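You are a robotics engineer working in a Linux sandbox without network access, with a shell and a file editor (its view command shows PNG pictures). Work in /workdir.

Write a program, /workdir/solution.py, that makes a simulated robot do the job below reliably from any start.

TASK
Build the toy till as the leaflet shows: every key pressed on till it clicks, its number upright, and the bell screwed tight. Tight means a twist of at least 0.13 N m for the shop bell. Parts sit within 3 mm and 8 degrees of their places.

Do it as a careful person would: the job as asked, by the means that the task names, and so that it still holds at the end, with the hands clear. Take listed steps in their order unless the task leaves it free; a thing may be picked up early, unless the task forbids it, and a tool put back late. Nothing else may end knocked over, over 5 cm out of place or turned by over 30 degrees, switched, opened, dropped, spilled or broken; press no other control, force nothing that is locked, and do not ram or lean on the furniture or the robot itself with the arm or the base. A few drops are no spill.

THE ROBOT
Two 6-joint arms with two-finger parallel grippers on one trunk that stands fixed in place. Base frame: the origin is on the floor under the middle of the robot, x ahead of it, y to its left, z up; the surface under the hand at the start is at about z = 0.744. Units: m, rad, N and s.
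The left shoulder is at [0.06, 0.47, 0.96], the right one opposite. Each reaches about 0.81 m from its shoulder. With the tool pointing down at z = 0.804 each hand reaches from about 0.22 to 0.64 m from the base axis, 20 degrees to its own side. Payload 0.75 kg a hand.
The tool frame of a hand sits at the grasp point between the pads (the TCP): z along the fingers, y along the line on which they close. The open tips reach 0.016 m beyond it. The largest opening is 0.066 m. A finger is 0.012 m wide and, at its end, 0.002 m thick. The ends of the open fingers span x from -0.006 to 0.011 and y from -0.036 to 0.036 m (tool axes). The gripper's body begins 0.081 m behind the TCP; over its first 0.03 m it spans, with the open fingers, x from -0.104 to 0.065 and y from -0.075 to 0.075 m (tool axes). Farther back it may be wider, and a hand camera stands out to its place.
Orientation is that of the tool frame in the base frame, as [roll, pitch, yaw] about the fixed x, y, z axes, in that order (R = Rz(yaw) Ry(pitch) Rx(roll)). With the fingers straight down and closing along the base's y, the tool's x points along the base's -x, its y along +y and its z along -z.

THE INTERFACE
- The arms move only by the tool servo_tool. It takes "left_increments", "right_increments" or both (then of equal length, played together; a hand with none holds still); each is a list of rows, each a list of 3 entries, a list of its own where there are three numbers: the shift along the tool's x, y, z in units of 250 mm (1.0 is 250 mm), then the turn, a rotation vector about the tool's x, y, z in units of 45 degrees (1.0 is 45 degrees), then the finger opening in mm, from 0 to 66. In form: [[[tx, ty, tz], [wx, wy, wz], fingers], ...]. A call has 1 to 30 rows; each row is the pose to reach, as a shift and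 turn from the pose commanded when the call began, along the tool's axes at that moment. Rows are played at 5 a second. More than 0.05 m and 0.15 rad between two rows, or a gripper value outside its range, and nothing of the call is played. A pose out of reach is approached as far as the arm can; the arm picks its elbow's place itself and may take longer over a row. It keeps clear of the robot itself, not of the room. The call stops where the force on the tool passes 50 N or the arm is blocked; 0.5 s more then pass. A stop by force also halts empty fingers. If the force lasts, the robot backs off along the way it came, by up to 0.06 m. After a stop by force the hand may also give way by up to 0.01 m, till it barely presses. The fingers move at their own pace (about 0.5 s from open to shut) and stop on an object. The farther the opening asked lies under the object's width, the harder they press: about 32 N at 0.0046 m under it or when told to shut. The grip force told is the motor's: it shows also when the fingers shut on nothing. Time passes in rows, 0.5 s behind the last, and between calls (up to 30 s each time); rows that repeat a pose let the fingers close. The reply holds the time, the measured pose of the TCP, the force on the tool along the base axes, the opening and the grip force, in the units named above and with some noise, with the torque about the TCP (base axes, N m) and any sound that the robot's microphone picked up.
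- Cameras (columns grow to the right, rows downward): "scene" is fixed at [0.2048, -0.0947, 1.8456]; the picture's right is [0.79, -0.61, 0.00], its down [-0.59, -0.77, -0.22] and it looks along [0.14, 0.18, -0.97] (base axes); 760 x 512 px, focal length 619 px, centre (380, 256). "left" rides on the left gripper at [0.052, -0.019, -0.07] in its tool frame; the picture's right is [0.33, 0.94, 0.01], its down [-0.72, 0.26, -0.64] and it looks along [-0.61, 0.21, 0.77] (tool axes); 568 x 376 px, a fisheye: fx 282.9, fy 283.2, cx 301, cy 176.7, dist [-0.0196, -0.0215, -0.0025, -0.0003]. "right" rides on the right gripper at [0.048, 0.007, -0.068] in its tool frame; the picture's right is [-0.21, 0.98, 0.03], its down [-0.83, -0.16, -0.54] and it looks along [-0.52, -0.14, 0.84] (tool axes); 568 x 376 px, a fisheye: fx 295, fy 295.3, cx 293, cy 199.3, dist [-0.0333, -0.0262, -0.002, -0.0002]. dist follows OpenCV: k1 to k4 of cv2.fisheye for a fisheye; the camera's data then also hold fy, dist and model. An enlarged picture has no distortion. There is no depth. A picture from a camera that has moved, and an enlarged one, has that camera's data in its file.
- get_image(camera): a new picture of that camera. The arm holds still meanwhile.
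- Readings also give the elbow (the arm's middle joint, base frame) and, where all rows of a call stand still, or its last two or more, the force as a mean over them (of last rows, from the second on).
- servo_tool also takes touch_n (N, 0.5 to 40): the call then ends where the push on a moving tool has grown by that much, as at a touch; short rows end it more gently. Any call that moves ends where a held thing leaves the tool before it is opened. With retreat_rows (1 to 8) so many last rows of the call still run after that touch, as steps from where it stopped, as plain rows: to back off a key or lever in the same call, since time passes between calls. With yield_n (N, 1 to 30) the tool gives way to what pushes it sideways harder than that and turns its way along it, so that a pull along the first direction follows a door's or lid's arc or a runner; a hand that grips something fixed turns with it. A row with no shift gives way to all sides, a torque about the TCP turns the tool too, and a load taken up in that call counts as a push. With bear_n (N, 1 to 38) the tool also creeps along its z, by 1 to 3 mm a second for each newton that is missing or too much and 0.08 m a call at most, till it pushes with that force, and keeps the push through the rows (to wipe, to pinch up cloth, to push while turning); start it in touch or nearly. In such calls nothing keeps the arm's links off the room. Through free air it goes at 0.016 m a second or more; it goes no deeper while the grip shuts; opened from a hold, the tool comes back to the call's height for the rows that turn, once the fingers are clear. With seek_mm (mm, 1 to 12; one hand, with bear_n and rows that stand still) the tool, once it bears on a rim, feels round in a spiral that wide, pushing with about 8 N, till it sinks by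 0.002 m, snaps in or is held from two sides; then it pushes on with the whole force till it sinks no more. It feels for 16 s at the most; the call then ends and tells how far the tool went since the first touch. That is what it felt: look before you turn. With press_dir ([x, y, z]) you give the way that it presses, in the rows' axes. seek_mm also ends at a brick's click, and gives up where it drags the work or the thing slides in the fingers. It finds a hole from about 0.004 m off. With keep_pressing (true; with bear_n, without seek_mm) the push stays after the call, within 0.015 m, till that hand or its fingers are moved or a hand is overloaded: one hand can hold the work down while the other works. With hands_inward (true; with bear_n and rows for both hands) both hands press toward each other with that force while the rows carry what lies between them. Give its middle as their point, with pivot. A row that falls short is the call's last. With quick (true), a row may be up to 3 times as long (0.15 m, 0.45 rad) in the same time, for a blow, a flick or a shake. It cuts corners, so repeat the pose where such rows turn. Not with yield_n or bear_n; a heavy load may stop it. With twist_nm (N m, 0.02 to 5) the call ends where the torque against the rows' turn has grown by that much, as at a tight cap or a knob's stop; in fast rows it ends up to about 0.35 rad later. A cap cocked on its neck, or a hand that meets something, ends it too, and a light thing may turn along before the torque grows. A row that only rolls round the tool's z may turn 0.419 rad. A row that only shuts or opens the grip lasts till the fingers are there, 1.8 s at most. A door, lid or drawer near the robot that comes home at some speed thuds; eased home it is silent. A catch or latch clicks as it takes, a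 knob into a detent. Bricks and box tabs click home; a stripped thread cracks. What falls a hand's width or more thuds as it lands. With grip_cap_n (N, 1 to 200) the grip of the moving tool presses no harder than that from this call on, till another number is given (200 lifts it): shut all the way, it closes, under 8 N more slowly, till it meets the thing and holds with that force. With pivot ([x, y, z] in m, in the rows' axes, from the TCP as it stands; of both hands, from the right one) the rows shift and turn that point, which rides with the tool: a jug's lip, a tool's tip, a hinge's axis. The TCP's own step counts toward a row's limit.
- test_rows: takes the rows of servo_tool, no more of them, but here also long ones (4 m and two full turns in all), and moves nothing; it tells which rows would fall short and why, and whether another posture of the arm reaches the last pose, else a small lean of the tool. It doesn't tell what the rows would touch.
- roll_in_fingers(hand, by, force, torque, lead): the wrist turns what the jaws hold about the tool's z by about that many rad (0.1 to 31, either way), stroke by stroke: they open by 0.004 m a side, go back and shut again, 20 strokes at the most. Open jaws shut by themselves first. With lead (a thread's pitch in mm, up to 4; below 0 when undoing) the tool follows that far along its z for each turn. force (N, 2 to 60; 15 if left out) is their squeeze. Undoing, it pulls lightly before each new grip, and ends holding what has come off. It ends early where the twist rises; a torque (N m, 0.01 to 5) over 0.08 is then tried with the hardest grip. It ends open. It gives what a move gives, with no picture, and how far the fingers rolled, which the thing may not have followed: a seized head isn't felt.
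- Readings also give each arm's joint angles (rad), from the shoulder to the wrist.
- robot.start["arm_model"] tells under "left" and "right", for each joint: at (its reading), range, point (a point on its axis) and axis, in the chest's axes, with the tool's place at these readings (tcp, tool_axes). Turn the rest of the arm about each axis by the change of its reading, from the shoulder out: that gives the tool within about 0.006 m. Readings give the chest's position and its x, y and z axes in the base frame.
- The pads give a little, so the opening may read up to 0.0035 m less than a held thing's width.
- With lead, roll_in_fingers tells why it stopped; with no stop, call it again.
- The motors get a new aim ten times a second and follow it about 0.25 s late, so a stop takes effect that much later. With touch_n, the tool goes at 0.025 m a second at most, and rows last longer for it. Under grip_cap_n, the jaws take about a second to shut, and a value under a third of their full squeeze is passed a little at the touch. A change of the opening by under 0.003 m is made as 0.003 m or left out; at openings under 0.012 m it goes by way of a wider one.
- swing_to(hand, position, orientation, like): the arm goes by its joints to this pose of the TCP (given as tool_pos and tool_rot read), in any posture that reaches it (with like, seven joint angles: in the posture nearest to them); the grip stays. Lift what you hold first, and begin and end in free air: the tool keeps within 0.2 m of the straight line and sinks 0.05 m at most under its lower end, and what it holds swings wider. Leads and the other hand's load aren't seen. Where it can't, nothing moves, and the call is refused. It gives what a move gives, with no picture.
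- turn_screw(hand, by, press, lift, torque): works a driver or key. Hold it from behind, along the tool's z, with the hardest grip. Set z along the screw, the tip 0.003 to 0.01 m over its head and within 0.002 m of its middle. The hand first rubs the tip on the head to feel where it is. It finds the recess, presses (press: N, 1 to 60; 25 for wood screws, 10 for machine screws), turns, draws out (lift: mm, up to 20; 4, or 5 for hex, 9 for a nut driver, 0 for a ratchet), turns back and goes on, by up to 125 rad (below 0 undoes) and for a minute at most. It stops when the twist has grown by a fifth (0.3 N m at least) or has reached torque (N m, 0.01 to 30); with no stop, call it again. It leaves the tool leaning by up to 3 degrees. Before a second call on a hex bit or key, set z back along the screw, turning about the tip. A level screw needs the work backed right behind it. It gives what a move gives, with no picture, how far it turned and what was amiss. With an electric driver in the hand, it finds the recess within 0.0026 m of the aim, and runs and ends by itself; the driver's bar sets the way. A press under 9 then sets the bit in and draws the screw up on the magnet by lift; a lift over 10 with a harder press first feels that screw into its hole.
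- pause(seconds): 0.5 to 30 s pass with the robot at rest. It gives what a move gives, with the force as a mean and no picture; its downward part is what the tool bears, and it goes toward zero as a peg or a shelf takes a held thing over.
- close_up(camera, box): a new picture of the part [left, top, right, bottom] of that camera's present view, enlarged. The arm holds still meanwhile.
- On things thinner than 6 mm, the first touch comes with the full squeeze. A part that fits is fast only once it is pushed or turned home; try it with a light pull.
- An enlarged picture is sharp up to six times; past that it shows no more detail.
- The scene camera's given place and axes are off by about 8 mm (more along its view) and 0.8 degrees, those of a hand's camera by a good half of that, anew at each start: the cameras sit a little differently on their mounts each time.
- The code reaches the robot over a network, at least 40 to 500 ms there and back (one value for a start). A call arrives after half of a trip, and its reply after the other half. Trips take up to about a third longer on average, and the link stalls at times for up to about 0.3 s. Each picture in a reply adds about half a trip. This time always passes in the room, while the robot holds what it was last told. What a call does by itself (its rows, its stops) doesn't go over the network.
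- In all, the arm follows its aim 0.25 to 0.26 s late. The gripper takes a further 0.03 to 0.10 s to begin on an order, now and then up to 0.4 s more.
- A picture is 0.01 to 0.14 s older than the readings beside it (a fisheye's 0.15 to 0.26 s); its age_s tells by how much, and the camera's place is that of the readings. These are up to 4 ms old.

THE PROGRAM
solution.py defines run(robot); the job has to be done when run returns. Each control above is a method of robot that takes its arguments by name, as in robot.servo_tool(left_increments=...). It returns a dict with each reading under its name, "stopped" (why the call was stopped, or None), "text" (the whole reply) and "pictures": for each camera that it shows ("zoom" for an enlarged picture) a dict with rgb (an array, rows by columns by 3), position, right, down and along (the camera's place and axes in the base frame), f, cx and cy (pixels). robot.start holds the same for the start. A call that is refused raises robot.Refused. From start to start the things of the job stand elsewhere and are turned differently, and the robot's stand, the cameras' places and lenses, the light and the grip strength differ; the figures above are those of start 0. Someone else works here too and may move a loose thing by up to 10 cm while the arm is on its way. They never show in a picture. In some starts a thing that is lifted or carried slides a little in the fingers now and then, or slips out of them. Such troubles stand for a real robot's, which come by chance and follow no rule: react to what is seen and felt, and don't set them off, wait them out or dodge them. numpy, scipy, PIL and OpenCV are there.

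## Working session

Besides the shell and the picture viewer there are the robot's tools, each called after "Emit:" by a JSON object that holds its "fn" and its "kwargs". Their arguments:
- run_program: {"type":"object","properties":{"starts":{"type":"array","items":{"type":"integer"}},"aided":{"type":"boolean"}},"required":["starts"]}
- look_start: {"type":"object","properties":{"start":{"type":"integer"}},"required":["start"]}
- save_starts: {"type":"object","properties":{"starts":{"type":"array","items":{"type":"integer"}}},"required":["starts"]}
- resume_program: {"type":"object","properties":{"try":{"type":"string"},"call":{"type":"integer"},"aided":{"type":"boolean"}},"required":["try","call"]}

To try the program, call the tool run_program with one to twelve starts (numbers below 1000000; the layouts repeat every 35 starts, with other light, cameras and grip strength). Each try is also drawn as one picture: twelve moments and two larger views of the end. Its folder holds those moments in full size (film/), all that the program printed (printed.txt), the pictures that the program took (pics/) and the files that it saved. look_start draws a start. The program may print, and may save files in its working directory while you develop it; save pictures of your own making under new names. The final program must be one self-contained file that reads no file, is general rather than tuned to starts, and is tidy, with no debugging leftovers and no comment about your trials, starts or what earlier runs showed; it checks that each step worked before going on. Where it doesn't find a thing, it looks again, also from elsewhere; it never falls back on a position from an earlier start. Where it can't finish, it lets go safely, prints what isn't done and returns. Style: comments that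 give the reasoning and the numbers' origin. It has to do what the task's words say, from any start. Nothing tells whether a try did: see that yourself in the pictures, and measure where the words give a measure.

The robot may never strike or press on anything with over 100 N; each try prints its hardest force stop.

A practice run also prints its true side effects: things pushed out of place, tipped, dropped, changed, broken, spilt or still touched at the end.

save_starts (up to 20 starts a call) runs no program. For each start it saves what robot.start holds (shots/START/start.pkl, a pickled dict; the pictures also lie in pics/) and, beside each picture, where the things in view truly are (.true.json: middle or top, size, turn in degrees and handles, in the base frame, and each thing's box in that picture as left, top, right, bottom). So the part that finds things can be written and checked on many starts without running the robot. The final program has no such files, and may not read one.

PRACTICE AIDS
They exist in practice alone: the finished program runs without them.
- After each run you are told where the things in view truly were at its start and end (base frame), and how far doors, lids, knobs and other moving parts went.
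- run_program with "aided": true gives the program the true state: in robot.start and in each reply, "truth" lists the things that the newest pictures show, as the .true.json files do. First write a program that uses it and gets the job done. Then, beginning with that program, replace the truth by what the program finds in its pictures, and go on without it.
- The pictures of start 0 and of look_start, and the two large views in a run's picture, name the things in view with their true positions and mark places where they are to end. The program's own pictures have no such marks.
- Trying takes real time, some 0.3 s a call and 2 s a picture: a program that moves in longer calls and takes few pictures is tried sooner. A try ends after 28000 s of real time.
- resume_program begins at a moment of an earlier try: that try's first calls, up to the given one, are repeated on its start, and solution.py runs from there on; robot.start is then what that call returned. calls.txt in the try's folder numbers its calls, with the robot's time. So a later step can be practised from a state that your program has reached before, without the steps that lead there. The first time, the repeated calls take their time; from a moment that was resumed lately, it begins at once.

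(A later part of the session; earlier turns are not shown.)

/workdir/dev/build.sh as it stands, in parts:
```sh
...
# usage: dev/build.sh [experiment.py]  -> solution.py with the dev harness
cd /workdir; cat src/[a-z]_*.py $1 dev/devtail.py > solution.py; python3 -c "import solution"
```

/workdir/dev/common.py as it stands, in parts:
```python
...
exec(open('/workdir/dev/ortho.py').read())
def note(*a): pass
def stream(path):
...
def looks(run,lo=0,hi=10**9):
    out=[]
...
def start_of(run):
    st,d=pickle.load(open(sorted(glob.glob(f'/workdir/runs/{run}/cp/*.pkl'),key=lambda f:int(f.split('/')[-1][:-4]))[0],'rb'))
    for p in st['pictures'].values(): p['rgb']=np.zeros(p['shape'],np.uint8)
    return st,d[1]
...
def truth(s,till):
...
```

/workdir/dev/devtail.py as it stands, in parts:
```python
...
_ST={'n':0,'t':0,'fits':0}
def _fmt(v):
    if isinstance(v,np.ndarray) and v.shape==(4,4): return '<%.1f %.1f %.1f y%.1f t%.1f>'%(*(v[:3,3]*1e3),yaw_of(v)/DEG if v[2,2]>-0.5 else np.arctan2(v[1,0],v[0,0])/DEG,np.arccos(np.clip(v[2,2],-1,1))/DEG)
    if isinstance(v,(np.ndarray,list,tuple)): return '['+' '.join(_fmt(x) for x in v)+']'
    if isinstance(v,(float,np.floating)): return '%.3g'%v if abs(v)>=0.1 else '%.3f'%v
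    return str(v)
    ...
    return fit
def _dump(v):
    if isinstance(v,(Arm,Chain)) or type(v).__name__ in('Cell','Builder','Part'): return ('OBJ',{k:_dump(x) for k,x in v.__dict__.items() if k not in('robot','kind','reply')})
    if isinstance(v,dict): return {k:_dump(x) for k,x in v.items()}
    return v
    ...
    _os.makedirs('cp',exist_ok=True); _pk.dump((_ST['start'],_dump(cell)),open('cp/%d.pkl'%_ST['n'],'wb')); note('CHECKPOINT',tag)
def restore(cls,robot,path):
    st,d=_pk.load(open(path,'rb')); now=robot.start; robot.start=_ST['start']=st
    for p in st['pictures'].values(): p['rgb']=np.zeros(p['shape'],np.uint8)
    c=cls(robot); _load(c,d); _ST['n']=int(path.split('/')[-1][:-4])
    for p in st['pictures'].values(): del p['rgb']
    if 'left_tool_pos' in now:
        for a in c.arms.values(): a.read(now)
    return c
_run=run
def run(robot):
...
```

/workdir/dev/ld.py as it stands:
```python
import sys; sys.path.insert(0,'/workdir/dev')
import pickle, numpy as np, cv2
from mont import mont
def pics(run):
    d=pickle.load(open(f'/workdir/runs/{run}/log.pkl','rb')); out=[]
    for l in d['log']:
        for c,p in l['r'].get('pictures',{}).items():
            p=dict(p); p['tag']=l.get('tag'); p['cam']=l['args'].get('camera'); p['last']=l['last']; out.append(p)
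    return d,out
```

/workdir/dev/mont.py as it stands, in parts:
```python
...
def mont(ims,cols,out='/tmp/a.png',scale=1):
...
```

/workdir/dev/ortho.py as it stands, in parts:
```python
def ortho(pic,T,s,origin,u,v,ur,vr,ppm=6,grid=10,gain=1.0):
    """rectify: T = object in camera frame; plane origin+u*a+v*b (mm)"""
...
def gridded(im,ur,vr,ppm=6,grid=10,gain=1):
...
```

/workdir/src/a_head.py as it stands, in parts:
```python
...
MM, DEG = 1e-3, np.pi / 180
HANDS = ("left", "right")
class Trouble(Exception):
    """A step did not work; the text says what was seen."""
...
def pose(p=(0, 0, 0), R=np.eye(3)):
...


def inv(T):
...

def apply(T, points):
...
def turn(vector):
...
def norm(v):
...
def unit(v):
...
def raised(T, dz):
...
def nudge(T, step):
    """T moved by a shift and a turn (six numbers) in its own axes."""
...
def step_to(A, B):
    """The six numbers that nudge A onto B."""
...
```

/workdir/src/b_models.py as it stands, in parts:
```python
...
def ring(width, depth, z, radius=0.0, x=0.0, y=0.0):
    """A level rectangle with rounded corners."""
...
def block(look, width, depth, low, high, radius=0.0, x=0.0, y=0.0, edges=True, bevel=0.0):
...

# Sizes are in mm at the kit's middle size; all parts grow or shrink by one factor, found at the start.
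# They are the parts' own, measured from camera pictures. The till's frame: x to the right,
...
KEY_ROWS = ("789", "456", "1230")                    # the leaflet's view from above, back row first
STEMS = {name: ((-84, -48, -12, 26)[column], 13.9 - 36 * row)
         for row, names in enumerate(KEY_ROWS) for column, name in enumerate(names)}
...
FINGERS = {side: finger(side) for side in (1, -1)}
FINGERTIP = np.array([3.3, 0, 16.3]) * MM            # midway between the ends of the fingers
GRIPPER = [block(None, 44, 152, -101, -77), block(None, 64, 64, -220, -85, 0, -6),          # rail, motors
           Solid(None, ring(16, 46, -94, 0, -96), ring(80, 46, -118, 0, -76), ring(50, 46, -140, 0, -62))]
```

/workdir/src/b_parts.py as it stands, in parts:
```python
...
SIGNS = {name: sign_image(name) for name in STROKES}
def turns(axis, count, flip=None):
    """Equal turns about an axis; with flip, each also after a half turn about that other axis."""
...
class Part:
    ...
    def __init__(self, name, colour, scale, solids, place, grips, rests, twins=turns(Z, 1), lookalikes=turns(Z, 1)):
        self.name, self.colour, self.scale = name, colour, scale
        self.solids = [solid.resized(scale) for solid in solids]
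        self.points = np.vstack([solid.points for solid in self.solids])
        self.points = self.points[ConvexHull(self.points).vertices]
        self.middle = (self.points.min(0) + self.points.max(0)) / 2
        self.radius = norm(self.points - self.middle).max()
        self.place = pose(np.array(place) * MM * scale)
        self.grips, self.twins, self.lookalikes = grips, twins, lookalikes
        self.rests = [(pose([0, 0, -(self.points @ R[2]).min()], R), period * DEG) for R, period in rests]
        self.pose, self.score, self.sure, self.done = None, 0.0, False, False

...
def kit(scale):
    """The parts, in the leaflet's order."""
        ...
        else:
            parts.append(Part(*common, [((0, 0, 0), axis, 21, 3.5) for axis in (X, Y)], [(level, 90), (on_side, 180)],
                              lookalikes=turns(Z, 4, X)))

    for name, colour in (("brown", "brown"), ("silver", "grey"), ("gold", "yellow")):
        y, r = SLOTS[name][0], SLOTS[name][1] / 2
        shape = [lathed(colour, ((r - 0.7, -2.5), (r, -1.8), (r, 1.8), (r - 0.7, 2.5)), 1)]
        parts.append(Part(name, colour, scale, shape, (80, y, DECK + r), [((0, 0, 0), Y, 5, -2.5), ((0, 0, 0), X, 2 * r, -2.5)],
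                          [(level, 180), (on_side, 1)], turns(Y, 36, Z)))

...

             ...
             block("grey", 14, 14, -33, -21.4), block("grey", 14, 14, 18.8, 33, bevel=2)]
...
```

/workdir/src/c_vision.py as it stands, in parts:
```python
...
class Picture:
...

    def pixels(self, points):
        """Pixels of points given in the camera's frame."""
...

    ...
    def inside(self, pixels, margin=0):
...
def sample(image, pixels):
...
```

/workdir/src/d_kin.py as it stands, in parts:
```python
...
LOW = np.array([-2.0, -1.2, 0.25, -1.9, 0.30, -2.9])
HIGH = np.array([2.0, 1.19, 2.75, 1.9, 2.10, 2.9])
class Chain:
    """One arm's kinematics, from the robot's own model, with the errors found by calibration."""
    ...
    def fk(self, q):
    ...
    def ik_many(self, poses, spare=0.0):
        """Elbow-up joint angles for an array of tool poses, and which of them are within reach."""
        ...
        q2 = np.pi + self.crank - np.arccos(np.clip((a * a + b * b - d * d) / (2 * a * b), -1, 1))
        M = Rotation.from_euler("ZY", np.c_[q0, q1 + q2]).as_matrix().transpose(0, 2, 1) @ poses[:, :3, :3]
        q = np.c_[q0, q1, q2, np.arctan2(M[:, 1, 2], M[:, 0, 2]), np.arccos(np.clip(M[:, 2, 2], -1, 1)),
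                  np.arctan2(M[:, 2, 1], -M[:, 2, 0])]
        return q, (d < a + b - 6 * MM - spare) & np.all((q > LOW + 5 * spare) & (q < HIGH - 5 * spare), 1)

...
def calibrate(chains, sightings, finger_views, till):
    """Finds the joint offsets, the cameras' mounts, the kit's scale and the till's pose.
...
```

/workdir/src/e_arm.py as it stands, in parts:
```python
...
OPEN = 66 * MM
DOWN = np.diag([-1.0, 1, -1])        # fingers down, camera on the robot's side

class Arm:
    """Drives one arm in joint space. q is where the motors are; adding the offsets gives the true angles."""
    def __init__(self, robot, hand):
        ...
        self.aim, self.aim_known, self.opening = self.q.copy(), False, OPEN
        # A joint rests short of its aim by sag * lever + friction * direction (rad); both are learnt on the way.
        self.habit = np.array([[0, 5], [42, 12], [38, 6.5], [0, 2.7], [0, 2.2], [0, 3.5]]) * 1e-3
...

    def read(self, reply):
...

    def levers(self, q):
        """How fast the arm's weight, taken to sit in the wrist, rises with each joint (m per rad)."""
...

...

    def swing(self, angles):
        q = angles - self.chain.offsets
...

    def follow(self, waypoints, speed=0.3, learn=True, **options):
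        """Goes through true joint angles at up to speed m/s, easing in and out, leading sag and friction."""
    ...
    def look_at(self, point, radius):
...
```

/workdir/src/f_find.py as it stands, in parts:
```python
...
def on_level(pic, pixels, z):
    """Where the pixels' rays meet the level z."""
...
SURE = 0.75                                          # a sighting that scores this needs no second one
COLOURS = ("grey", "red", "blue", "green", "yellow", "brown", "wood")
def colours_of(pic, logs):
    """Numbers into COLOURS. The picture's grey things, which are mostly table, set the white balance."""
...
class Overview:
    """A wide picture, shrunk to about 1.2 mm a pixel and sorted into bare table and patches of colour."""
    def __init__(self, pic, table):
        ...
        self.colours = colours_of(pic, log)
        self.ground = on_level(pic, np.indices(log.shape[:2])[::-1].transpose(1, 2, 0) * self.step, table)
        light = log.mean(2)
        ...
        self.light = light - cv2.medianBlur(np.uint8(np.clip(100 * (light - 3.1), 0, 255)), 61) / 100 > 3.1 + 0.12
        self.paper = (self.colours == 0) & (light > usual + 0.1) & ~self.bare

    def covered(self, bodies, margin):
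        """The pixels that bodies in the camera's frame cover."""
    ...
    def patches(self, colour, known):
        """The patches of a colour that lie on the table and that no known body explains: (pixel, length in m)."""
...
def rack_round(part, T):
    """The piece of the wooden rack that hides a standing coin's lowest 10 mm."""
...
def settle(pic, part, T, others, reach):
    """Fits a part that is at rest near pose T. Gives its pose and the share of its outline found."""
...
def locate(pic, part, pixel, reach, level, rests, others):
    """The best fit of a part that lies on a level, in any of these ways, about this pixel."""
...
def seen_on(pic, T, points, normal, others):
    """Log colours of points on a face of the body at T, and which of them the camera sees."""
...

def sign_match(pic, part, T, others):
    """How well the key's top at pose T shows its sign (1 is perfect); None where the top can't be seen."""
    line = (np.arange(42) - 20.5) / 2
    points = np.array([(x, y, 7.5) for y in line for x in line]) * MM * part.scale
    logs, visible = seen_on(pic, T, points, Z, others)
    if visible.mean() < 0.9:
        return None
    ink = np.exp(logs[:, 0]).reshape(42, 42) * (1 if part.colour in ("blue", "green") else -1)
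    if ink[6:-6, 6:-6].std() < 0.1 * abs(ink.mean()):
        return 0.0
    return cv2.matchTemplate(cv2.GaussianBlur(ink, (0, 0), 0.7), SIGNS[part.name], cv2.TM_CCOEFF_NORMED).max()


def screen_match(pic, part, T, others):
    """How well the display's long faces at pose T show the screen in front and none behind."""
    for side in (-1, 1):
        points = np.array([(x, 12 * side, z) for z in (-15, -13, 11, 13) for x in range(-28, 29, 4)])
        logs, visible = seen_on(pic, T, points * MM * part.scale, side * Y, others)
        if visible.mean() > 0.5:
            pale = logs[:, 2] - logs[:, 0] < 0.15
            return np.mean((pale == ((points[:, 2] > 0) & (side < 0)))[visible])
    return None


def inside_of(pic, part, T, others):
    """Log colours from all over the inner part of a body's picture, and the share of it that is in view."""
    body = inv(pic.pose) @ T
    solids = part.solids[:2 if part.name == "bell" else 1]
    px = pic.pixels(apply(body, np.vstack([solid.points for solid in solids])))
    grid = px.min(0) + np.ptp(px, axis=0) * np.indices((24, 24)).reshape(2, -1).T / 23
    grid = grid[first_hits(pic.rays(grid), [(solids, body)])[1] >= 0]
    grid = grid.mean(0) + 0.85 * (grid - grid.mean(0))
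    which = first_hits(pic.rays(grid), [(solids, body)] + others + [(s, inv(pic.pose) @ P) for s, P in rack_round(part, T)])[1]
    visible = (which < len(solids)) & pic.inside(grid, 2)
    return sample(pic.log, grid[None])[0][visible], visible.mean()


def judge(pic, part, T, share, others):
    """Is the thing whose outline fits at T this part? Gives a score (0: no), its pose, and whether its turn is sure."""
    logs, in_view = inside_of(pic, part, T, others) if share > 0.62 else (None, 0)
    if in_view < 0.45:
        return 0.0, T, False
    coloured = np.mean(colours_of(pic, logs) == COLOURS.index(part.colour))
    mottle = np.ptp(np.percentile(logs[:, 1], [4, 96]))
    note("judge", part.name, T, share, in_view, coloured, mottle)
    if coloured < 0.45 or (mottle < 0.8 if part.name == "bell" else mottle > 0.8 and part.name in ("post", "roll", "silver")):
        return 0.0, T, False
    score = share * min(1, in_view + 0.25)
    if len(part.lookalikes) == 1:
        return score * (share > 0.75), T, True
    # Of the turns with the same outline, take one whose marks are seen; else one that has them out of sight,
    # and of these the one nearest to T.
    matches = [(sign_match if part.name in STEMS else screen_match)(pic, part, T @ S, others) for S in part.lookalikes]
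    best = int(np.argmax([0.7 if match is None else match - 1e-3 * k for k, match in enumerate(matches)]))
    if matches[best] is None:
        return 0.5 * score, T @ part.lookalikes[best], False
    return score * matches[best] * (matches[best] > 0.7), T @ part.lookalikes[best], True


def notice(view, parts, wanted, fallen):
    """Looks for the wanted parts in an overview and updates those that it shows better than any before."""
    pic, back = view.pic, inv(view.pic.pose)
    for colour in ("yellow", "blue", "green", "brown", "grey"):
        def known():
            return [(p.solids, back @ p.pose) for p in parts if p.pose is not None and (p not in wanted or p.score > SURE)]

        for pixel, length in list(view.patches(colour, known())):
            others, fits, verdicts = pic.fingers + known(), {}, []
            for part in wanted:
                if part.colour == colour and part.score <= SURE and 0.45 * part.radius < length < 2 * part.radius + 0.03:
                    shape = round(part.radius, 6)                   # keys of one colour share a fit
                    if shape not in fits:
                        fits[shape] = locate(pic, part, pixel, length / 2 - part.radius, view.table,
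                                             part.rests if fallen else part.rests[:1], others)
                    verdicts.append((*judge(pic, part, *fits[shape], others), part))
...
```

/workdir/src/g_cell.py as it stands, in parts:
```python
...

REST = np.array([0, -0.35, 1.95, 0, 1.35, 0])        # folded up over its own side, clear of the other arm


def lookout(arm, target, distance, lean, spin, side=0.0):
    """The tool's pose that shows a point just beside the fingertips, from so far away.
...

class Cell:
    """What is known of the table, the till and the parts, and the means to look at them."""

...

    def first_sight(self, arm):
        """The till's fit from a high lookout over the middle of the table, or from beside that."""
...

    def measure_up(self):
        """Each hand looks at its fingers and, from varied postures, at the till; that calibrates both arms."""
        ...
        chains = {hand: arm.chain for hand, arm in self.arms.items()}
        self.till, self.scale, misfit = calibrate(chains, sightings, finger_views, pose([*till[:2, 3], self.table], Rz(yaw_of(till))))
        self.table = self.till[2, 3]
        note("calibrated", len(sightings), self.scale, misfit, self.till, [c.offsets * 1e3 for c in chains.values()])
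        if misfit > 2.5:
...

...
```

View /tmp/a.png

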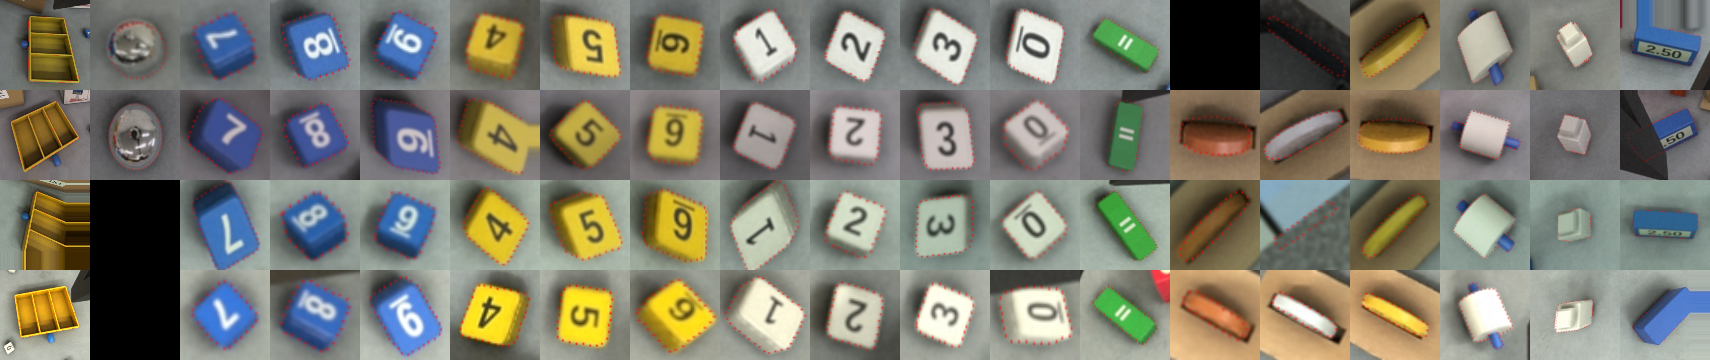

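```bash
cd /workdir; export OMP_NUM_THREADS=1; python3 dev/t_find.py bell silver brown | cut -c1-100; cat > /tmp/t.py <<'E'
exec(open('/workdir/dev/common.py').read())
out=[]
for s in(4,13,10,30):
    run=f'009_start{s}'; st,cp=start_of(run); K=kit(cp['scale']); T=truth(s,cp['till'])['display']@pose([0,0,.02*cp['scale']]); L=[]
    for p in looks(run)[-18:]:
        g=inv(p.pose)@T
        if p.inside(p.pixels(g[:3,3]),40):
            U,sh=settle(p,K['display'],T,p.fingers,.008); L.append((unit(inv(inv(p.pose)@U)[:3,3])[1],p,inv(p.pose)@U))
    _,p,U=min(L,key=lambda l:l[0]); out.append(gridded(ortho(p,U,cp['scale'],(0,-12,0),(1,0,0),(0,0,1),(-45,45),(-25,25),4),(-45,45),(-25,25),4))
mont(out,4)
E
python3 /tmp/t.py
```

```text
4 8s drawer:0.91 bell:0.77 7:0.92 8:0.87 9:0.93 4:0.94 5:0.95 6:0.93 1:0.85 2:0.97 3:0.83 0:0.96 tot
    54 silver [248.1 356.8 756.5] 0.88 1.00 1.00 0.23
    66 bell [232.9 145.4 743.8] 0.77 1.00 1.00 0.73
    81 bell [ 378.8 -180.5  743.7] 0.67 1.00 0.93 0.75
    83 bell [ 374.4 -182.9  744.3] 0.77 1.00 1.00 0.94
13 9s drawer:0.87 bell:1.00 7:0.96 8:0.84 9:0.89 4:0.97 5:0.78 6:0.92 1:0.90 2:0.76 3:0.89 0:0.77 to
    56 silver [266.1 377.5 753.4] 0.63 0.96 1.00 1.27
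    64 silver [360.2 284.9 753.3] 0.62 0.95 1.00 0.83
    64 silver [431.2 230.3 753.8] 0.87 0.93 1.00 1.44
    66 silver [256.5 383.2 753.5] 0.68 0.99 1.00 1.23
    70 bell [693.5 229.4 741. ] 0.74 1.00 0.81 0.67
    75 silver [ 342.6 -371.8  753.6] 1.00 0.95 1.00 0.67
    81 bell [ 636.1 -262.2  740.6] 0.71 1.00 1.00 0.24
    81 bell [ 526.1 -322.5  742. ] 1.00 1.00 0.94 1.03
    83 brown [ 340.2 -321.3  751.6] 0.86 0.93 1.00 1.20
10 12s drawer:0.95 bell:MISSING 7:0.98 8:0.90 9:0.92 4:0.84 5:0.80 6:0.86 1:0.84 2:0.74 3:0.72 0:0.9
    54 silver [223.6 541.8 761. ] 0.71 0.99 1.00 0.19
    64 silver [225.5 511.  760.8] 0.70 1.00 1.00 0.27
    66 silver [327.1 140.8 761.1] 0.69 0.99 1.00 0.87
    66 silver [240.3  30.8 761.3] 0.71 0.96 1.00 0.61
    68 silver [307.7  46.6 761.1] 0.62 0.98 1.00 0.87
    73 silver [ 253.3 -629.5  761. ] 0.80 1.00 1.00 0.22
    75 brown [ 437.9 -362.7  759.3] 0.88 0.94 1.00 0.47
30 8s drawer:0.85 bell:MISSING 7:0.92 8:0.90 9:0.90 4:0.96 5:0.91 6:0.78 1:0.83 2:0.93 3:0.96 0:0.93
    62 silver [629.6 351.7 766.5] 0.73 0.87 1.00 1.04
    70 silver [236.  157.5 766.3] 0.65 0.99 1.00 1.27
    70 silver [281.  117.2 766.5] 0.80 1.00 1.00 1.22
    77 silver [ 200.3 -593.8  766.4] 0.64 0.91 0.90 1.73
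    85 bell [ 364.2 -300.5  754.1] 0.68 1.00 0.98 0.87
    87 brown [ 286.8 -293.9  764.7] 0.93 0.99 1.00 0.56
    87 silver [ 294.8 -249.5  766.5] 1.00 1.00 1.00 0.33
```

View /tmp/a.png

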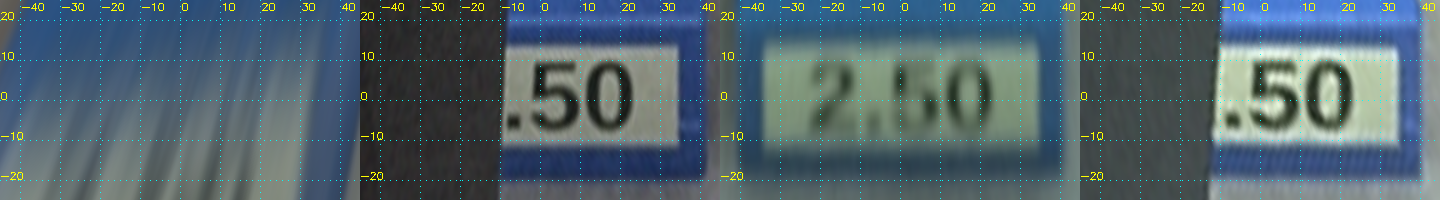

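```bash
cd /workdir; export OMP_NUM_THREADS=1; cat > /tmp/t.py <<'E'
exec(open('/workdir/dev/common.py').read())
# back-project edges running along y into the x-z plane
out=[]
for s in(4,30):
    run=f'009_start{s}'; st,cp=start_of(run); acc=np.zeros((200,300)); print(cp['table'])
    for p in looks(run):
        c=cp['arms'][p.hand][1]['chain'][1]; ch=Chain(st,p.hand); p.pose=ch.fk(p.q+c['offsets'])@c['mount']
        a=np.linspace(-1.4,.6,1500); cam=p.pose[:3,3]; S=[]
        for dy in np.linspace(-.6,.6,41):
            P=cam+np.c_[np.sin(a),np.full(len(a),dy),-np.cos(a)]*.3; v=apply(inv(p.pose),P); px=p.pixels(v)
            l=sample(p.log,px[None])[0].mean(1); ok=p.inside(px,3)&(v[:,2]>0); g=np.abs(np.gradient(l)); g[~ok]=np.nan; S.append(g)
        S=np.array(S); n=(~np.isnan(S)).sum(0); g=np.where(n>8,np.nan_to_num(np.nanmedian(np.where(n>0,S,0),0)),0)
        x,z=np.meshgrid(np.arange(300)*MM,.92-np.arange(200)*MM)
        acc+=np.interp(np.arctan2(x-cam[0],cam[2]-z),a,np.clip(g-.01,0,.05))
    im=np.repeat(np.uint8(acc/acc.max()*255)[...,None],3,2); out.append(gridded(cv2.resize(im,None,fx=2.5,fy=2.5),(0,300),(720,920),2.5,20))
mont(out,2)
E
python3 /tmp/t.py 2>&1 | tail -3
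```

```text
0.7369975045955021
0.7482213876190882
```

View /tmp/a.png

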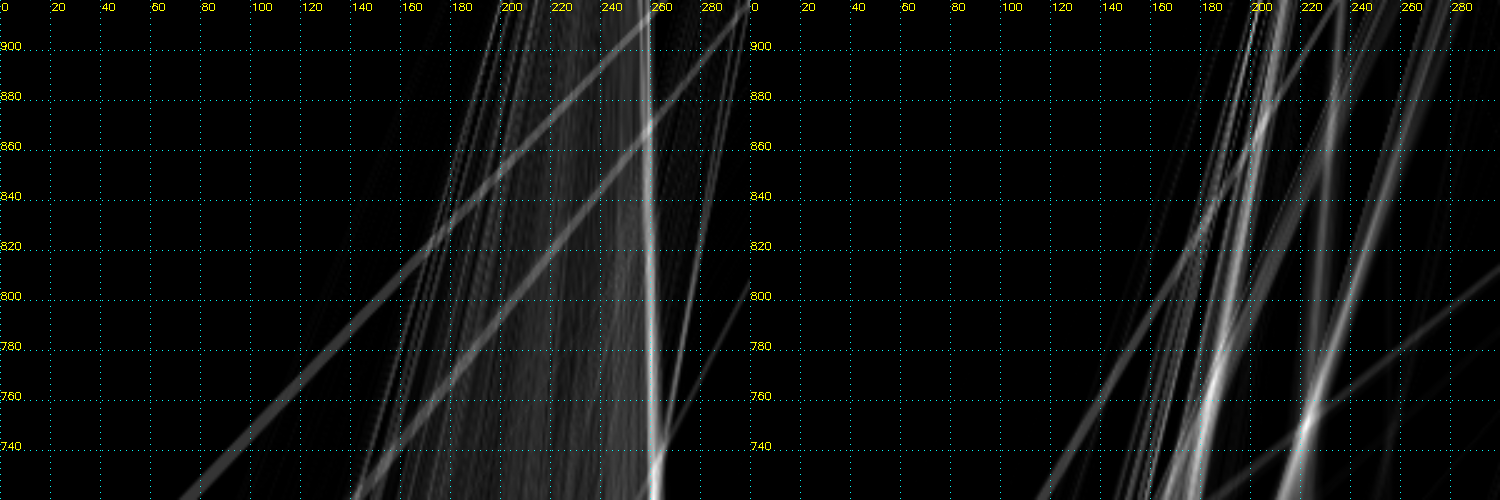

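```bash
cd /workdir; export OMP_NUM_THREADS=1
python3 - <<'E'
p='src/f_find.py'; s=open(p).read()
a=s.index("def sign_match("); b=s.index("def inside_of(")
s=s[:a]+'''def sign_match(pic, part, T, others):
    """How well the key's top at pose T shows its sign (1 is perfect); None where the top can't be seen."""
    grid = (np.indices((42, 42))[::-1].reshape(2, -1).T - 20.5) / 2
    logs, visible = seen_on(pic, T, np.c_[grid, np.full(len(grid), 7.5)] * MM * part.scale, Z, others)
    if visible[np.abs(grid).max(1) < 8].mean() < 0.9:
        return None
    ink = np.exp(logs[:, 0]).reshape(42, 42) * (1 if part.colour in ("blue", "green") else -1)
    if ink[6:-6, 6:-6].std() < 0.08 * abs(ink.mean()):
        return 0.0

    def match(name, quarters=0):
        return cv2.matchTemplate(cv2.GaussianBlur(np.rot90(ink, quarters), (0, 0), 0.7), SIGNS[name], cv2.TM_CCOEFF_NORMED).max()

    rivals = [match(name, k) for row in KEY_ROWS if part.name in row for name in row for k in range(4)]
    return match(part.name) * (match(part.name) >= max(rivals, default=0))


def screen_match(pic, part, T, others):
    """How well the display at pose T shows a screen in front, none behind, and a hole below, none on top."""
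    def face(points, normal):
        logs, visible = seen_on(pic, T, np.array(points) * MM * part.scale, normal, others)
        return logs[visible] if visible.mean() > 0.4 else None

    tests = []
    for side in (-1, 1):
        logs = face([(x, 12 * side, z) for z in (-6, 1, 8) for x in range(-28, 29, 4)], side * Y)
        if logs is not None:
            tests.append((np.median(logs[:, 2] - logs[:, 0]) < 0.25) == (side < 0))
        middle, beside = (face([(x, y, 20 * side) for x in (-d, d) for y in (-3, 3)], side * Z) for d in (3, 18))
        if middle is not None and beside is not None:
            tests.append((middle.mean() < beside.mean() - 0.2) == (side < 0))
    return 0.0 if not all(tests) else 1.0 if len(tests) == 2 else None


'''+s[b:]
a=s.index("def judge(")
s=s[:a]+'''def judge(pic, part, T, share, others):
    """Is the thing whose outline fits at T this part? Gives a score (0: no), its pose, and whether its turn is sure."""
    logs, in_view = inside_of(pic, part, T, others) if share > 0.6 else (None, 0)
    if in_view < 0.45:
        return 0.0, T, False
    coloured = np.mean(colours_of(pic, logs) == COLOURS.index(part.colour))
    darkest, lightest = np.percentile(logs[:, 1], [4, 96])
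    note("judge", part.name, T, share, in_view, coloured, lightest - darkest)
    # Chrome mirrors the lamps and the dark robot; the other grey parts, but for the keys, are plain.
    if part.colour == "grey" and part.name not in STEMS and (lightest - darkest > 0.85) != (part.name == "bell"):
        return 0.0, T, False
    for _, level in rack_round(part, T):
        logs, visible = seen_on(pic, level, ring(20, 24, 10) * MM, Z, others + [(part.solids, inv(pic.pose) @ T)])
        coloured *= np.any(colours_of(pic, logs)[visible] >= COLOURS.index("brown"))
    score = share * min(1, in_view + 0.25) * (coloured > 0.4)
    if len(part.lookalikes) == 1:
        return score * (share > 0.72), T, True
    # Of the turns with the same outline, take one whose marks are seen, else one that has them out of sight;
    # of equals, the first, which is T itself.
    matches = [(sign_match if part.name in STEMS else screen_match)(pic, part, T @ S, others) for S in part.lookalikes]
    best = int(np.argmax([(0.7 if match is None else match) - 1e-3 * k for k, match in enumerate(matches)]))
    if matches[best] is None:
        return 0.5 * score, T @ part.lookalikes[best], False
    return score * matches[best] * (matches[best] > 0.7), T @ part.lookalikes[best], True


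def identify(pic, point, length, level, candidates, others, fallen):
    """Which of the candidate parts lies about this point? Gives judge's verdict and the part."""
    pixel, fits, verdicts = pic.pixels(apply(inv(pic.pose), point)), {}, []
    for part in candidates:
        if part.radius not in fits:                  # keys of one colour share a fit
            fits[part.radius] = locate(pic, part, pixel, abs(length / 2 - part.radius), level,
                                       part.rests if fallen else part.rests[:1], others)
        score, T, sure = judge(pic, part, *fits[part.radius], others)
        verdicts.append((score * (fallen or score > 0 and T[2, 2] > 0.9), T, sure, part))
    return max(verdicts, key=lambda v: v[0])
'''
open(p,'w').write(s)

p='src/d_kin.py'; s=open(p).read()
s=s.replace("""        M = Rotation.from_euler("ZY", np.c_[q0, q1 + q2]).as_matrix().transpose(0, 2, 1) @ poses[:, :3, :3]
        q = np.c_[q0, q1, q2, np.arctan2(M[:, 1, 2], M[:, 0, 2]), np.arccos(np.clip(M[:, 2, 2], -1, 1)),
                  np.arctan2(M[:, 2, 1], -M[:, 2, 0])]
""","""        # The rows of the tool's rotation, taken back through the waist's turn and the forearm's pitch.
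        c0, s0, c, s = (f(angle)[:, None] for angle in (q0, q1 + q2) for f in (np.cos, np.sin))
        x, y, z = poses[:, :3, :3].transpose(1, 0, 2)
        x, y = c0 * x + s0 * y, c0 * y - s0 * x
        x, z = c * x - s * z, s * x + c * z
        q = np.c_[q0, q1, q2, np.arctan2(y[:, 2], x[:, 2]), np.arccos(np.clip(z[:, 2], -1, 1)), np.arctan2(z[:, 1], -z[:, 0])]
""")
open(p,'w').write(s)

p='src/b_parts.py'; s=open(p).read()
s=s.replace("""        self.grips, self.twins, self.lookalikes = grips, twins, lookalikes
""","""        self.twins, self.lookalikes = twins, lookalikes
        # A grasp is the tool's pose in the part's frame: each grip from every side, but no two that twins make alike.
        self.grasps, self.widths = np.zeros((0, 4, 4)), []
        for (point, axis, width, beyond), way, angle in itertools.product(grips, (1, -1), np.arange(0, 360, 7.5)):
            R = turn(axis * angle * DEG) @ np.c_[np.cross(way * axis, -Z if axis[2] == 0 else Y), way * axis, -Z if axis[2] == 0 else Y]
            grasp = pose((point + R[:, 2] * beyond) * MM * scale - R @ FINGERTIP, R)
            if not np.any(np.abs((twins @ grasp)[:, None] - self.grasps).max((2, 3)) < 1e-6):
                self.grasps, self.widths = np.r_[self.grasps, [grasp]], np.r_[self.widths, width * MM * scale]
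""")
s=s.replace("turns(Y, 36, Z)","turns(Y, 48, Z)")
open(p,'w').write(s)

p='src/g_cell.py'; s=open(p).read()
a=s.index("class Cell:"); b=s.index("    def first_sight")
s=s[:a]+'''CELL, CORNER, GRID = 2 * MM, np.array([-0.1, -0.9]), (550, 900)      # the map of the table: a cell's size, origin, cells
LOOKOUTS = [(x, y) for k, y in enumerate((0.53, 0.32, 0.11)) for x in (0.29, 0.47, 0.65)[::(-1) ** k]]
ROBOT = [block(None, 560, 1300, 0, 832, 0, -100)] + [block(None, 190, 190, 0, 1030, 60, 50, y) for y in (-470, 470)]


def cells_of(points):
    index = np.clip(np.rint((points[..., :2] - CORNER) / CELL).astype(int), 0, np.array(GRID) - 1)
    return index[..., 0], index[..., 1]


def disc(radius):
    return cv2.getStructuringElement(cv2.MORPH_ELLIPSE, (2 * round(radius / CELL) + 1,) * 2)


def stamp(grid, points, value):
    """Fills the cells under the convex hull of the points."""
    cv2.fillConvexPoly(grid, cv2.convexHull(np.int32(np.stack(cells_of(points)[::-1], -1))), float(value))
    return grid


class Cell:
    """What is known of the table, the till and the parts, and the means to look at them."""

    def __init__(self, robot):
        self.robot = robot
        self.arms = {hand: Arm(robot, hand) for hand in HANDS}
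        self.table, self.scale = 0.744, 1.0          # the task's rough height, until measured
        self.parts, self.busy = {}, None
        self.floor = self.clutter = None             # maps: where there is table; how high other things stand

    @property
    def till(self):
        return self.parts["till"]

    def bodies(self, but=(), seen_from=np.eye(4)):
        return [(p.solids, inv(seen_from) @ p.pose) for p in self.parts.values() if p.pose is not None and p not in but]

    def hiding(self, pic, but):
        return pic.fingers + self.bodies(but, pic.pose)

    def heights(self, but=()):
        """The map of the highest known thing over each cell."""
        grid = np.full(GRID, self.table, np.float32)
        pieces = [apply(T, solid.points) for solids, T in self.bodies(but) + [(ROBOT, np.eye(4))] for solid in solids]
        for points in sorted(pieces, key=lambda p: p[:, 2].max()):
            stamp(grid, points, points[:, 2].max())
        return grid

    def travel(self, arm, target, speed=0.3):
        """Takes the tool, with what it holds, to a pose: by the lowest arch that clears everything."""
        if self.busy not in (None, arm.hand):
            other = self.arms[self.busy]
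            self.travel(other, other.chain.fk(REST))
        self.busy = arm.hand
        points = np.vstack([arm.hull(arm.gap)] + ([apply(arm.held, edge_points(arm.part.solids[:1]))] if arm.part else []))
        heights = cv2.dilate(np.maximum(self.heights([arm.part]), self.clutter), disc(8 * MM))
        ends, best = (arm.tool, target), (np.inf, None)
        for rise in np.arange(0, 0.27, 0.03):
            top = min(T[2, 3] for T in ends) + rise
            stops = [arm.angles] + [arm.near(raised(T, max(0, top - T[2, 3]))) for T in ends] + [arm.near(target)]
            path = np.vstack([np.linspace(a, b, 2 + int(np.abs(a - b).max() / 0.04)) for a, b in zip(stops, stops[1:])])
            clouds = np.array([apply(arm.chain.fk(q), points) for q in path])
            dips = np.maximum(heights[cells_of(clouds)] + 15 * MM - clouds[..., 2], 0).sum(1)
            # Near its two ends the tool may be as close to things as it is at these.
            near_end = np.min([norm(clouds[..., :2] - clouds[k, :, :2]).max(1) for k in (0, -1)], 0) < 6 * MM
            best = min(best, (np.max(dips * ~near_end) + 0.01 * rise, stops), key=lambda b: b[0])
            if best[0] <= 0.01 * rise:
                break
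        arm.check(arm.follow(best[1][1:], speed))

    def view_from(self, arm, point, distance, spin=0.0, side=0.0, lean=-10 * DEG):
        """Takes an empty hand to where it sees the point, leaning no more than its reach needs."""
        views = np.array([lookout(arm, point, distance, lean + more * DEG, spin, side) for more in range(0, 70, 4)])
        clouds = np.array([apply(T, arm.hull(OPEN)) for T in views])
        heights = cv2.dilate(np.maximum(self.heights(), self.clutter), disc(0.015))
        ok = arm.chain.ik_many(views, 0.01)[1] & np.all(clouds[..., 2] > heights[cells_of(clouds)] + 0.02, 1)
        if ok.any():
            arm.opening = OPEN
            self.travel(arm, views[ok][0])
        return ok.any()

    def nearest_arm(self, point):
        return min(self.arms.values(), key=lambda arm: norm(point - arm.chain.shoulder) - 0.1 * (arm.hand == self.busy))

    def look_round(self, arm, point, wanted, fallen=False):
        """Takes a wide picture, and a closer one of each patch in it that may be a wanted part."""
        view = Overview(arm.look_at(point, 0.18), self.table)
        for colour in ("yellow", "blue", "green", "brown", "grey"):
            open_ = [part for part in wanted if part.score < SURE]
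            for pixel, length in list(view.patches(colour, self.bodies(open_, view.pic.pose))):
                candidates = [part for part in open_ if part.colour == colour and part.score < SURE
                              and 0.4 * part.radius < length < 2 * part.radius + 0.025]
                if candidates:
                    spot = on_level(view.pic, pixel, self.table + 0.015)
                    pic = arm.look_at(spot, 1.6 * max(part.radius for part in candidates) + 0.015)
                    others = self.hiding(pic, [part for part in wanted if part.score < SURE])
                    score, T, sure, part = identify(pic, spot, length, self.table, candidates, others, fallen)
                    note("identify", colour, spot, length, part.name, score)
                    if score > part.score:
                        part.pose, part.score, part.sure = T, score, sure
        return view

    def survey(self):
        """Looks over the whole table for the parts, for bare table, and for what else stands there."""
        self.clutter, views = np.full(GRID, self.table + 0.12, np.float32), []
        for arm in self.arms.values():
            for x, y in LOOKOUTS:
                point = np.array([x, y * np.sign(arm.chain.shoulder[1]), self.table])
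                if self.view_from(arm, point, 0.38):
                    views.append(self.look_round(arm, point, list(self.parts.values())[1:]))
                    views[-1].pic.forget()
        self.map_table(views)

    def map_table(self, views):
        """Table is where any view shows it. Wood, card and paper stand where none does, as high as no view sees past."""
        shape = np.array(GRID) // 2
        ground = np.c_[CORNER + (np.indices(shape).reshape(2, -1).T + 0.25) * 2 * CELL, np.full(shape.prod(), self.table)]
        bare = np.any([view.shows(view.bare, ground) for view in views], 0)
        known = [view.covered(self.bodies((), view.pic.pose), 3) & ~view.hidden for view in views]
        stuff = ~bare & np.any([view.shows(view.stuff & ~mask, ground) for view, mask in zip(views, known)], 0)
        tops = np.full(stuff.sum(), 0.2)
        for level in (0.16, 0.12, 0.09, 0.07, 0.055, 0.04, 0.03, 0.02, 0.01):
            points = ground[stuff] + [0, 0, level]
            for view, mask in zip(views, known):
                tops[view.shows(view.bare | (mask & (level > 0.05)), points)] = level
        clutter = np.zeros(len(ground), np.float32)
        clutter[stuff] = tops
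        clutter = cv2.morphologyEx(clutter.reshape(shape), cv2.MORPH_OPEN, np.ones((3, 3)))
        self.clutter = np.float32(self.table) + clutter.repeat(2, 0).repeat(2, 1)
        floor = np.uint8(bare.reshape(shape).repeat(2, 0).repeat(2, 1))
        for part in self.parts.values():
            if part.pose is not None:
                stamp(floor, apply(part.pose, part.points), 1)
        self.floor = (cv2.morphologyEx(floor, cv2.MORPH_CLOSE, disc(0.024)) > 0) & (self.clutter < self.table + MM)

'''+s[b:]
s=s.replace("self.till, self.scale, misfit = calibrate(","till, self.scale, misfit = calibrate(").replace("""        self.table = self.till[2, 3]
""","""        self.parts, self.table = kit(self.scale), till[2, 3]
        self.till.pose, self.till.score, self.till.sure = till, 1.0, True
""").replace("misfit, self.till,","misfit, till,")
open(p,'w').write(s)

p='src/f_find.py'; s=open(p).read()
s=s.replace("""        self.paper = (self.colours == 0) & (light > usual + 0.1) & ~self.bare
""","""        self.stuff = ((self.colours >= COLOURS.index("brown")) | (self.colours == 0) & (light > usual + 0.1)) & ~self.bare
        self.stuff &= ~self.hidden

    def shows(self, mask, points):
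        \"\"\"Which of the room's points fall on the mask.\"\"\"
        px = self.pic.pixels(apply(inv(self.pic.pose), points))
        index = np.clip(np.rint(px / self.step), 0, np.array(mask.shape[::-1]) - 1).astype(int)
        return mask[index[:, 1], index[:, 0]] & self.pic.inside(px)
""")
s=s.replace("self.ground","ground")
open(p,'w').write(s)
p='src/c_vision.py'; s=open(p).read()
s=s.replace("""    def pixels(self, points):""","""    def forget(self):
        \"\"\"Drops the image and keeps its geometry.\"\"\"
        self.rgb = self.log = self.blurs = None

    def pixels(self, points):""")
open(p,'w').write(s)
p='src/b_models.py'; s=open(p).read()
s=s.replace("# Sizes are in mm at",'''def edge_points(solids, spacing=8 * MM):
    """Points along the edges of solids, for telling what they would touch."""
    ends = np.vstack([s.points[ConvexHull(s.points).simplices[:, [0, 1, 1, 2, 2, 0]].reshape(-1, 2)] for s in solids])
    points = np.vstack([s.points for s in solids] + [np.linspace(a, b, 2 + int(norm(b - a) / spacing)) for a, b in ends])
    return points[np.unique(np.rint(points / spacing), axis=0, return_index=True)[1]]


# Sizes are in mm at''')
s+='''FINGER_POINTS = np.vstack([FINGERS[1][0].points, edge_points(FINGERS[1][:1], 6 * MM), edge_points(FINGERS[1][1:], 14 * MM)])
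GRIPPER_POINTS, CAMERA_POINTS = edge_points(GRIPPER, 20 * MM), edge_points([block(None, 30, 30, -26, 8, 6, 4)], 12 * MM)
'''
open(p,'w').write(s)

p='src/e_arm.py'; s=open(p).read()
s=s.replace("""        # A joint rests short""","""        self.part = self.held = None                 # what it holds, and that part's pose in the tool's frame
        # A joint rests short""")
s=s.replace("""    def levers(self, q):""","""    def hull(self, opening):
        \"\"\"Points on the fingers, the gripper and its camera, in the tool's frame.\"\"\"
        finger = FINGER_POINTS + [0, opening / 2, 0]
        return np.vstack([finger, finger * [1, -1, 1], GRIPPER_POINTS, CAMERA_POINTS + self.chain.mount[:3, 3]])

    def near(self, T):
        \"\"\"Joint angles for the pose; where it is out of reach, for one drawn back toward the rest pose.\"\"\"
        step = step_to(T, self.chain.fk(np.r_[self.chain.ik_many(T[None])[0][0, 0], REST[1:]])) * [1, 1, 1, 0, 0, 0]
        angles, ok = self.chain.ik_many(np.array([nudge(T, step * s) for s in np.linspace(0, 0.5, 26)]), -4 * MM)
        return angles[ok.argmax()].clip(LOW - 0.02, HIGH + 0.02)

    def strain(self, poses):
        \"\"\"How ill each tool pose suits the arm: 0 is easy; infinite where it, or 4 cm over it, is out of reach.\"\"\"
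        q, ok = self.chain.ik_many(poses, 4 * MM)
        above = poses.copy()
        above[:, 2, 3] += 0.04
        ok &= self.chain.ik_many(above, 2 * MM)[1]
        return np.where(ok, np.sum(((2 * q - LOW - HIGH) / (HIGH - LOW)) ** 6, 1) * 0.5 + 0.02 * q[:, 5] ** 2, np.inf)

    def levers(self, q):""")
s=s.replace("""    def swing(self, angles):""","""    def check(self, stopped):
        if stopped:
            raise Trouble(f"the {self.hand} arm was stopped: {stopped}")

    def swing(self, angles):""")
s=s.replace("DOWN = np.diag","REST = np.array([0, -0.35, 1.95, 0, 1.35, 0])        # folded up over its own side, clear of the other arm\nDOWN = np.diag")
open(p,'w').write(s)
p='src/g_cell.py'; s=open(p).read()
s=s.replace("REST = np.array([0, -0.35, 1.95, 0, 1.35, 0])        # folded up over its own side, clear of the other arm\n\n\n","")
open(p,'w').write(s)

# simpler checkpoints: pickle whole objects by state
p='dev/devtail.py'; s=open(p).read()
a=s.index("def _dump(v):"); b=s.index("_run=run")
s=s[:a]+'''def _state(cell):
    return dict(cell={k:v for k,v in cell.__dict__.items() if k not in('robot','arms','parts')},start=_ST['start'],
        arms={h:({k:(v.name if k=='part' and v else v) for k,v in a.__dict__.items() if k not in('robot','chain','reply')},a.chain.__dict__) for h,a in cell.arms.items()},
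        parts={n:{k:getattr(p,k) for k in('pose','score','sure','done')} for n,p in cell.parts.items()})
def checkpoint(cell,tag):
    import zlib
    _os.makedirs('cp',exist_ok=True); open('cp/%d.pkl'%_ST['n'],'wb').write(zlib.compress(_pk.dumps(_state(cell)),1)); note('CHECKPOINT',tag)
def restore(cls,robot,path):
    import zlib
    d=_pk.loads(zlib.decompress(open(path,'rb').read())); st=d['start']; now=robot.start; robot.start=_ST['start']=st
    for p in st['pictures'].values(): p['rgb']=np.zeros(p['shape'],np.uint8)
    c=cls(robot); c.__dict__.update(d['cell']); c.parts=kit(c.scale); _ST['n']=int(path.split('/')[-1][:-4])
    for n,v in d['parts'].items(): c.parts[n].__dict__.update(v)
    for h,(a,ch) in d['arms'].items():
        c.arms[h].__dict__.update(a); c.arms[h].chain.__dict__.update(ch); c.arms[h].part=c.parts.get(a['part'])
    for p in st['pictures'].values(): del p['rgb']
    if 'left_tool_pos' in now:
        for a in c.arms.values(): a.read(now)
    return c
'''+s[b:]
open(p,'w').write(s)
E
cat >> dev/common.py <<'E'
_t=open('/workdir/dev/devtail.py').read(); _pk=pickle; _ST={}
exec(_t[_t.index('def _fmt'):_t.index('def note')]+_t[_t.index('def restore'):_t.index('_run=run')])
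def cell_at(run,n=None,cls=None):
    class R: start={}
    fs=sorted(glob.glob(f'/workdir/runs/{run}/cp/*.pkl'),key=lambda f:int(f.split('/')[-1][:-4]))
    return restore(cls or globals().get('Builder') or globals().get('Planner') or Cell,R(),fs[n or 0] if not n or n<20 else f'/workdir/runs/{run}/cp/{n}.pkl')
E
cat > /tmp/x.py <<'E'


def run(robot):
    cell = Cell(robot)
    cell.measure_up()
    cell.survey()
    checkpoint(cell,'survey')
    print({n:round(float(p.score),2) for n,p in cell.parts.items() if p.score<SURE})
E
dev/build.sh /tmp/x.py; python3 - <<'E'
exec(open('/workdir/dev/common.py').read())
t=time.time(); K=kit(1); print(time.time()-t,{n:len(p.grasps) for n,p in K.items()},len(FINGER_POINTS),len(GRIPPER_POINTS),len(CAMERA_POINTS))
E
```

```text
0.3580784797668457 {'till': 480, 'drawer': 864, 'bell': 48, '7': 192, '8': 192, '9': 192, '4': 192, '5': 192, '6': 192, '1': 192, '2': 192, '3': 192, '0': 192, 'total': 96, 'brown': 25, 'silver': 25, 'gold': 25, 'roll': 24, 'post': 48, 'display': 192} 116 140 44
```

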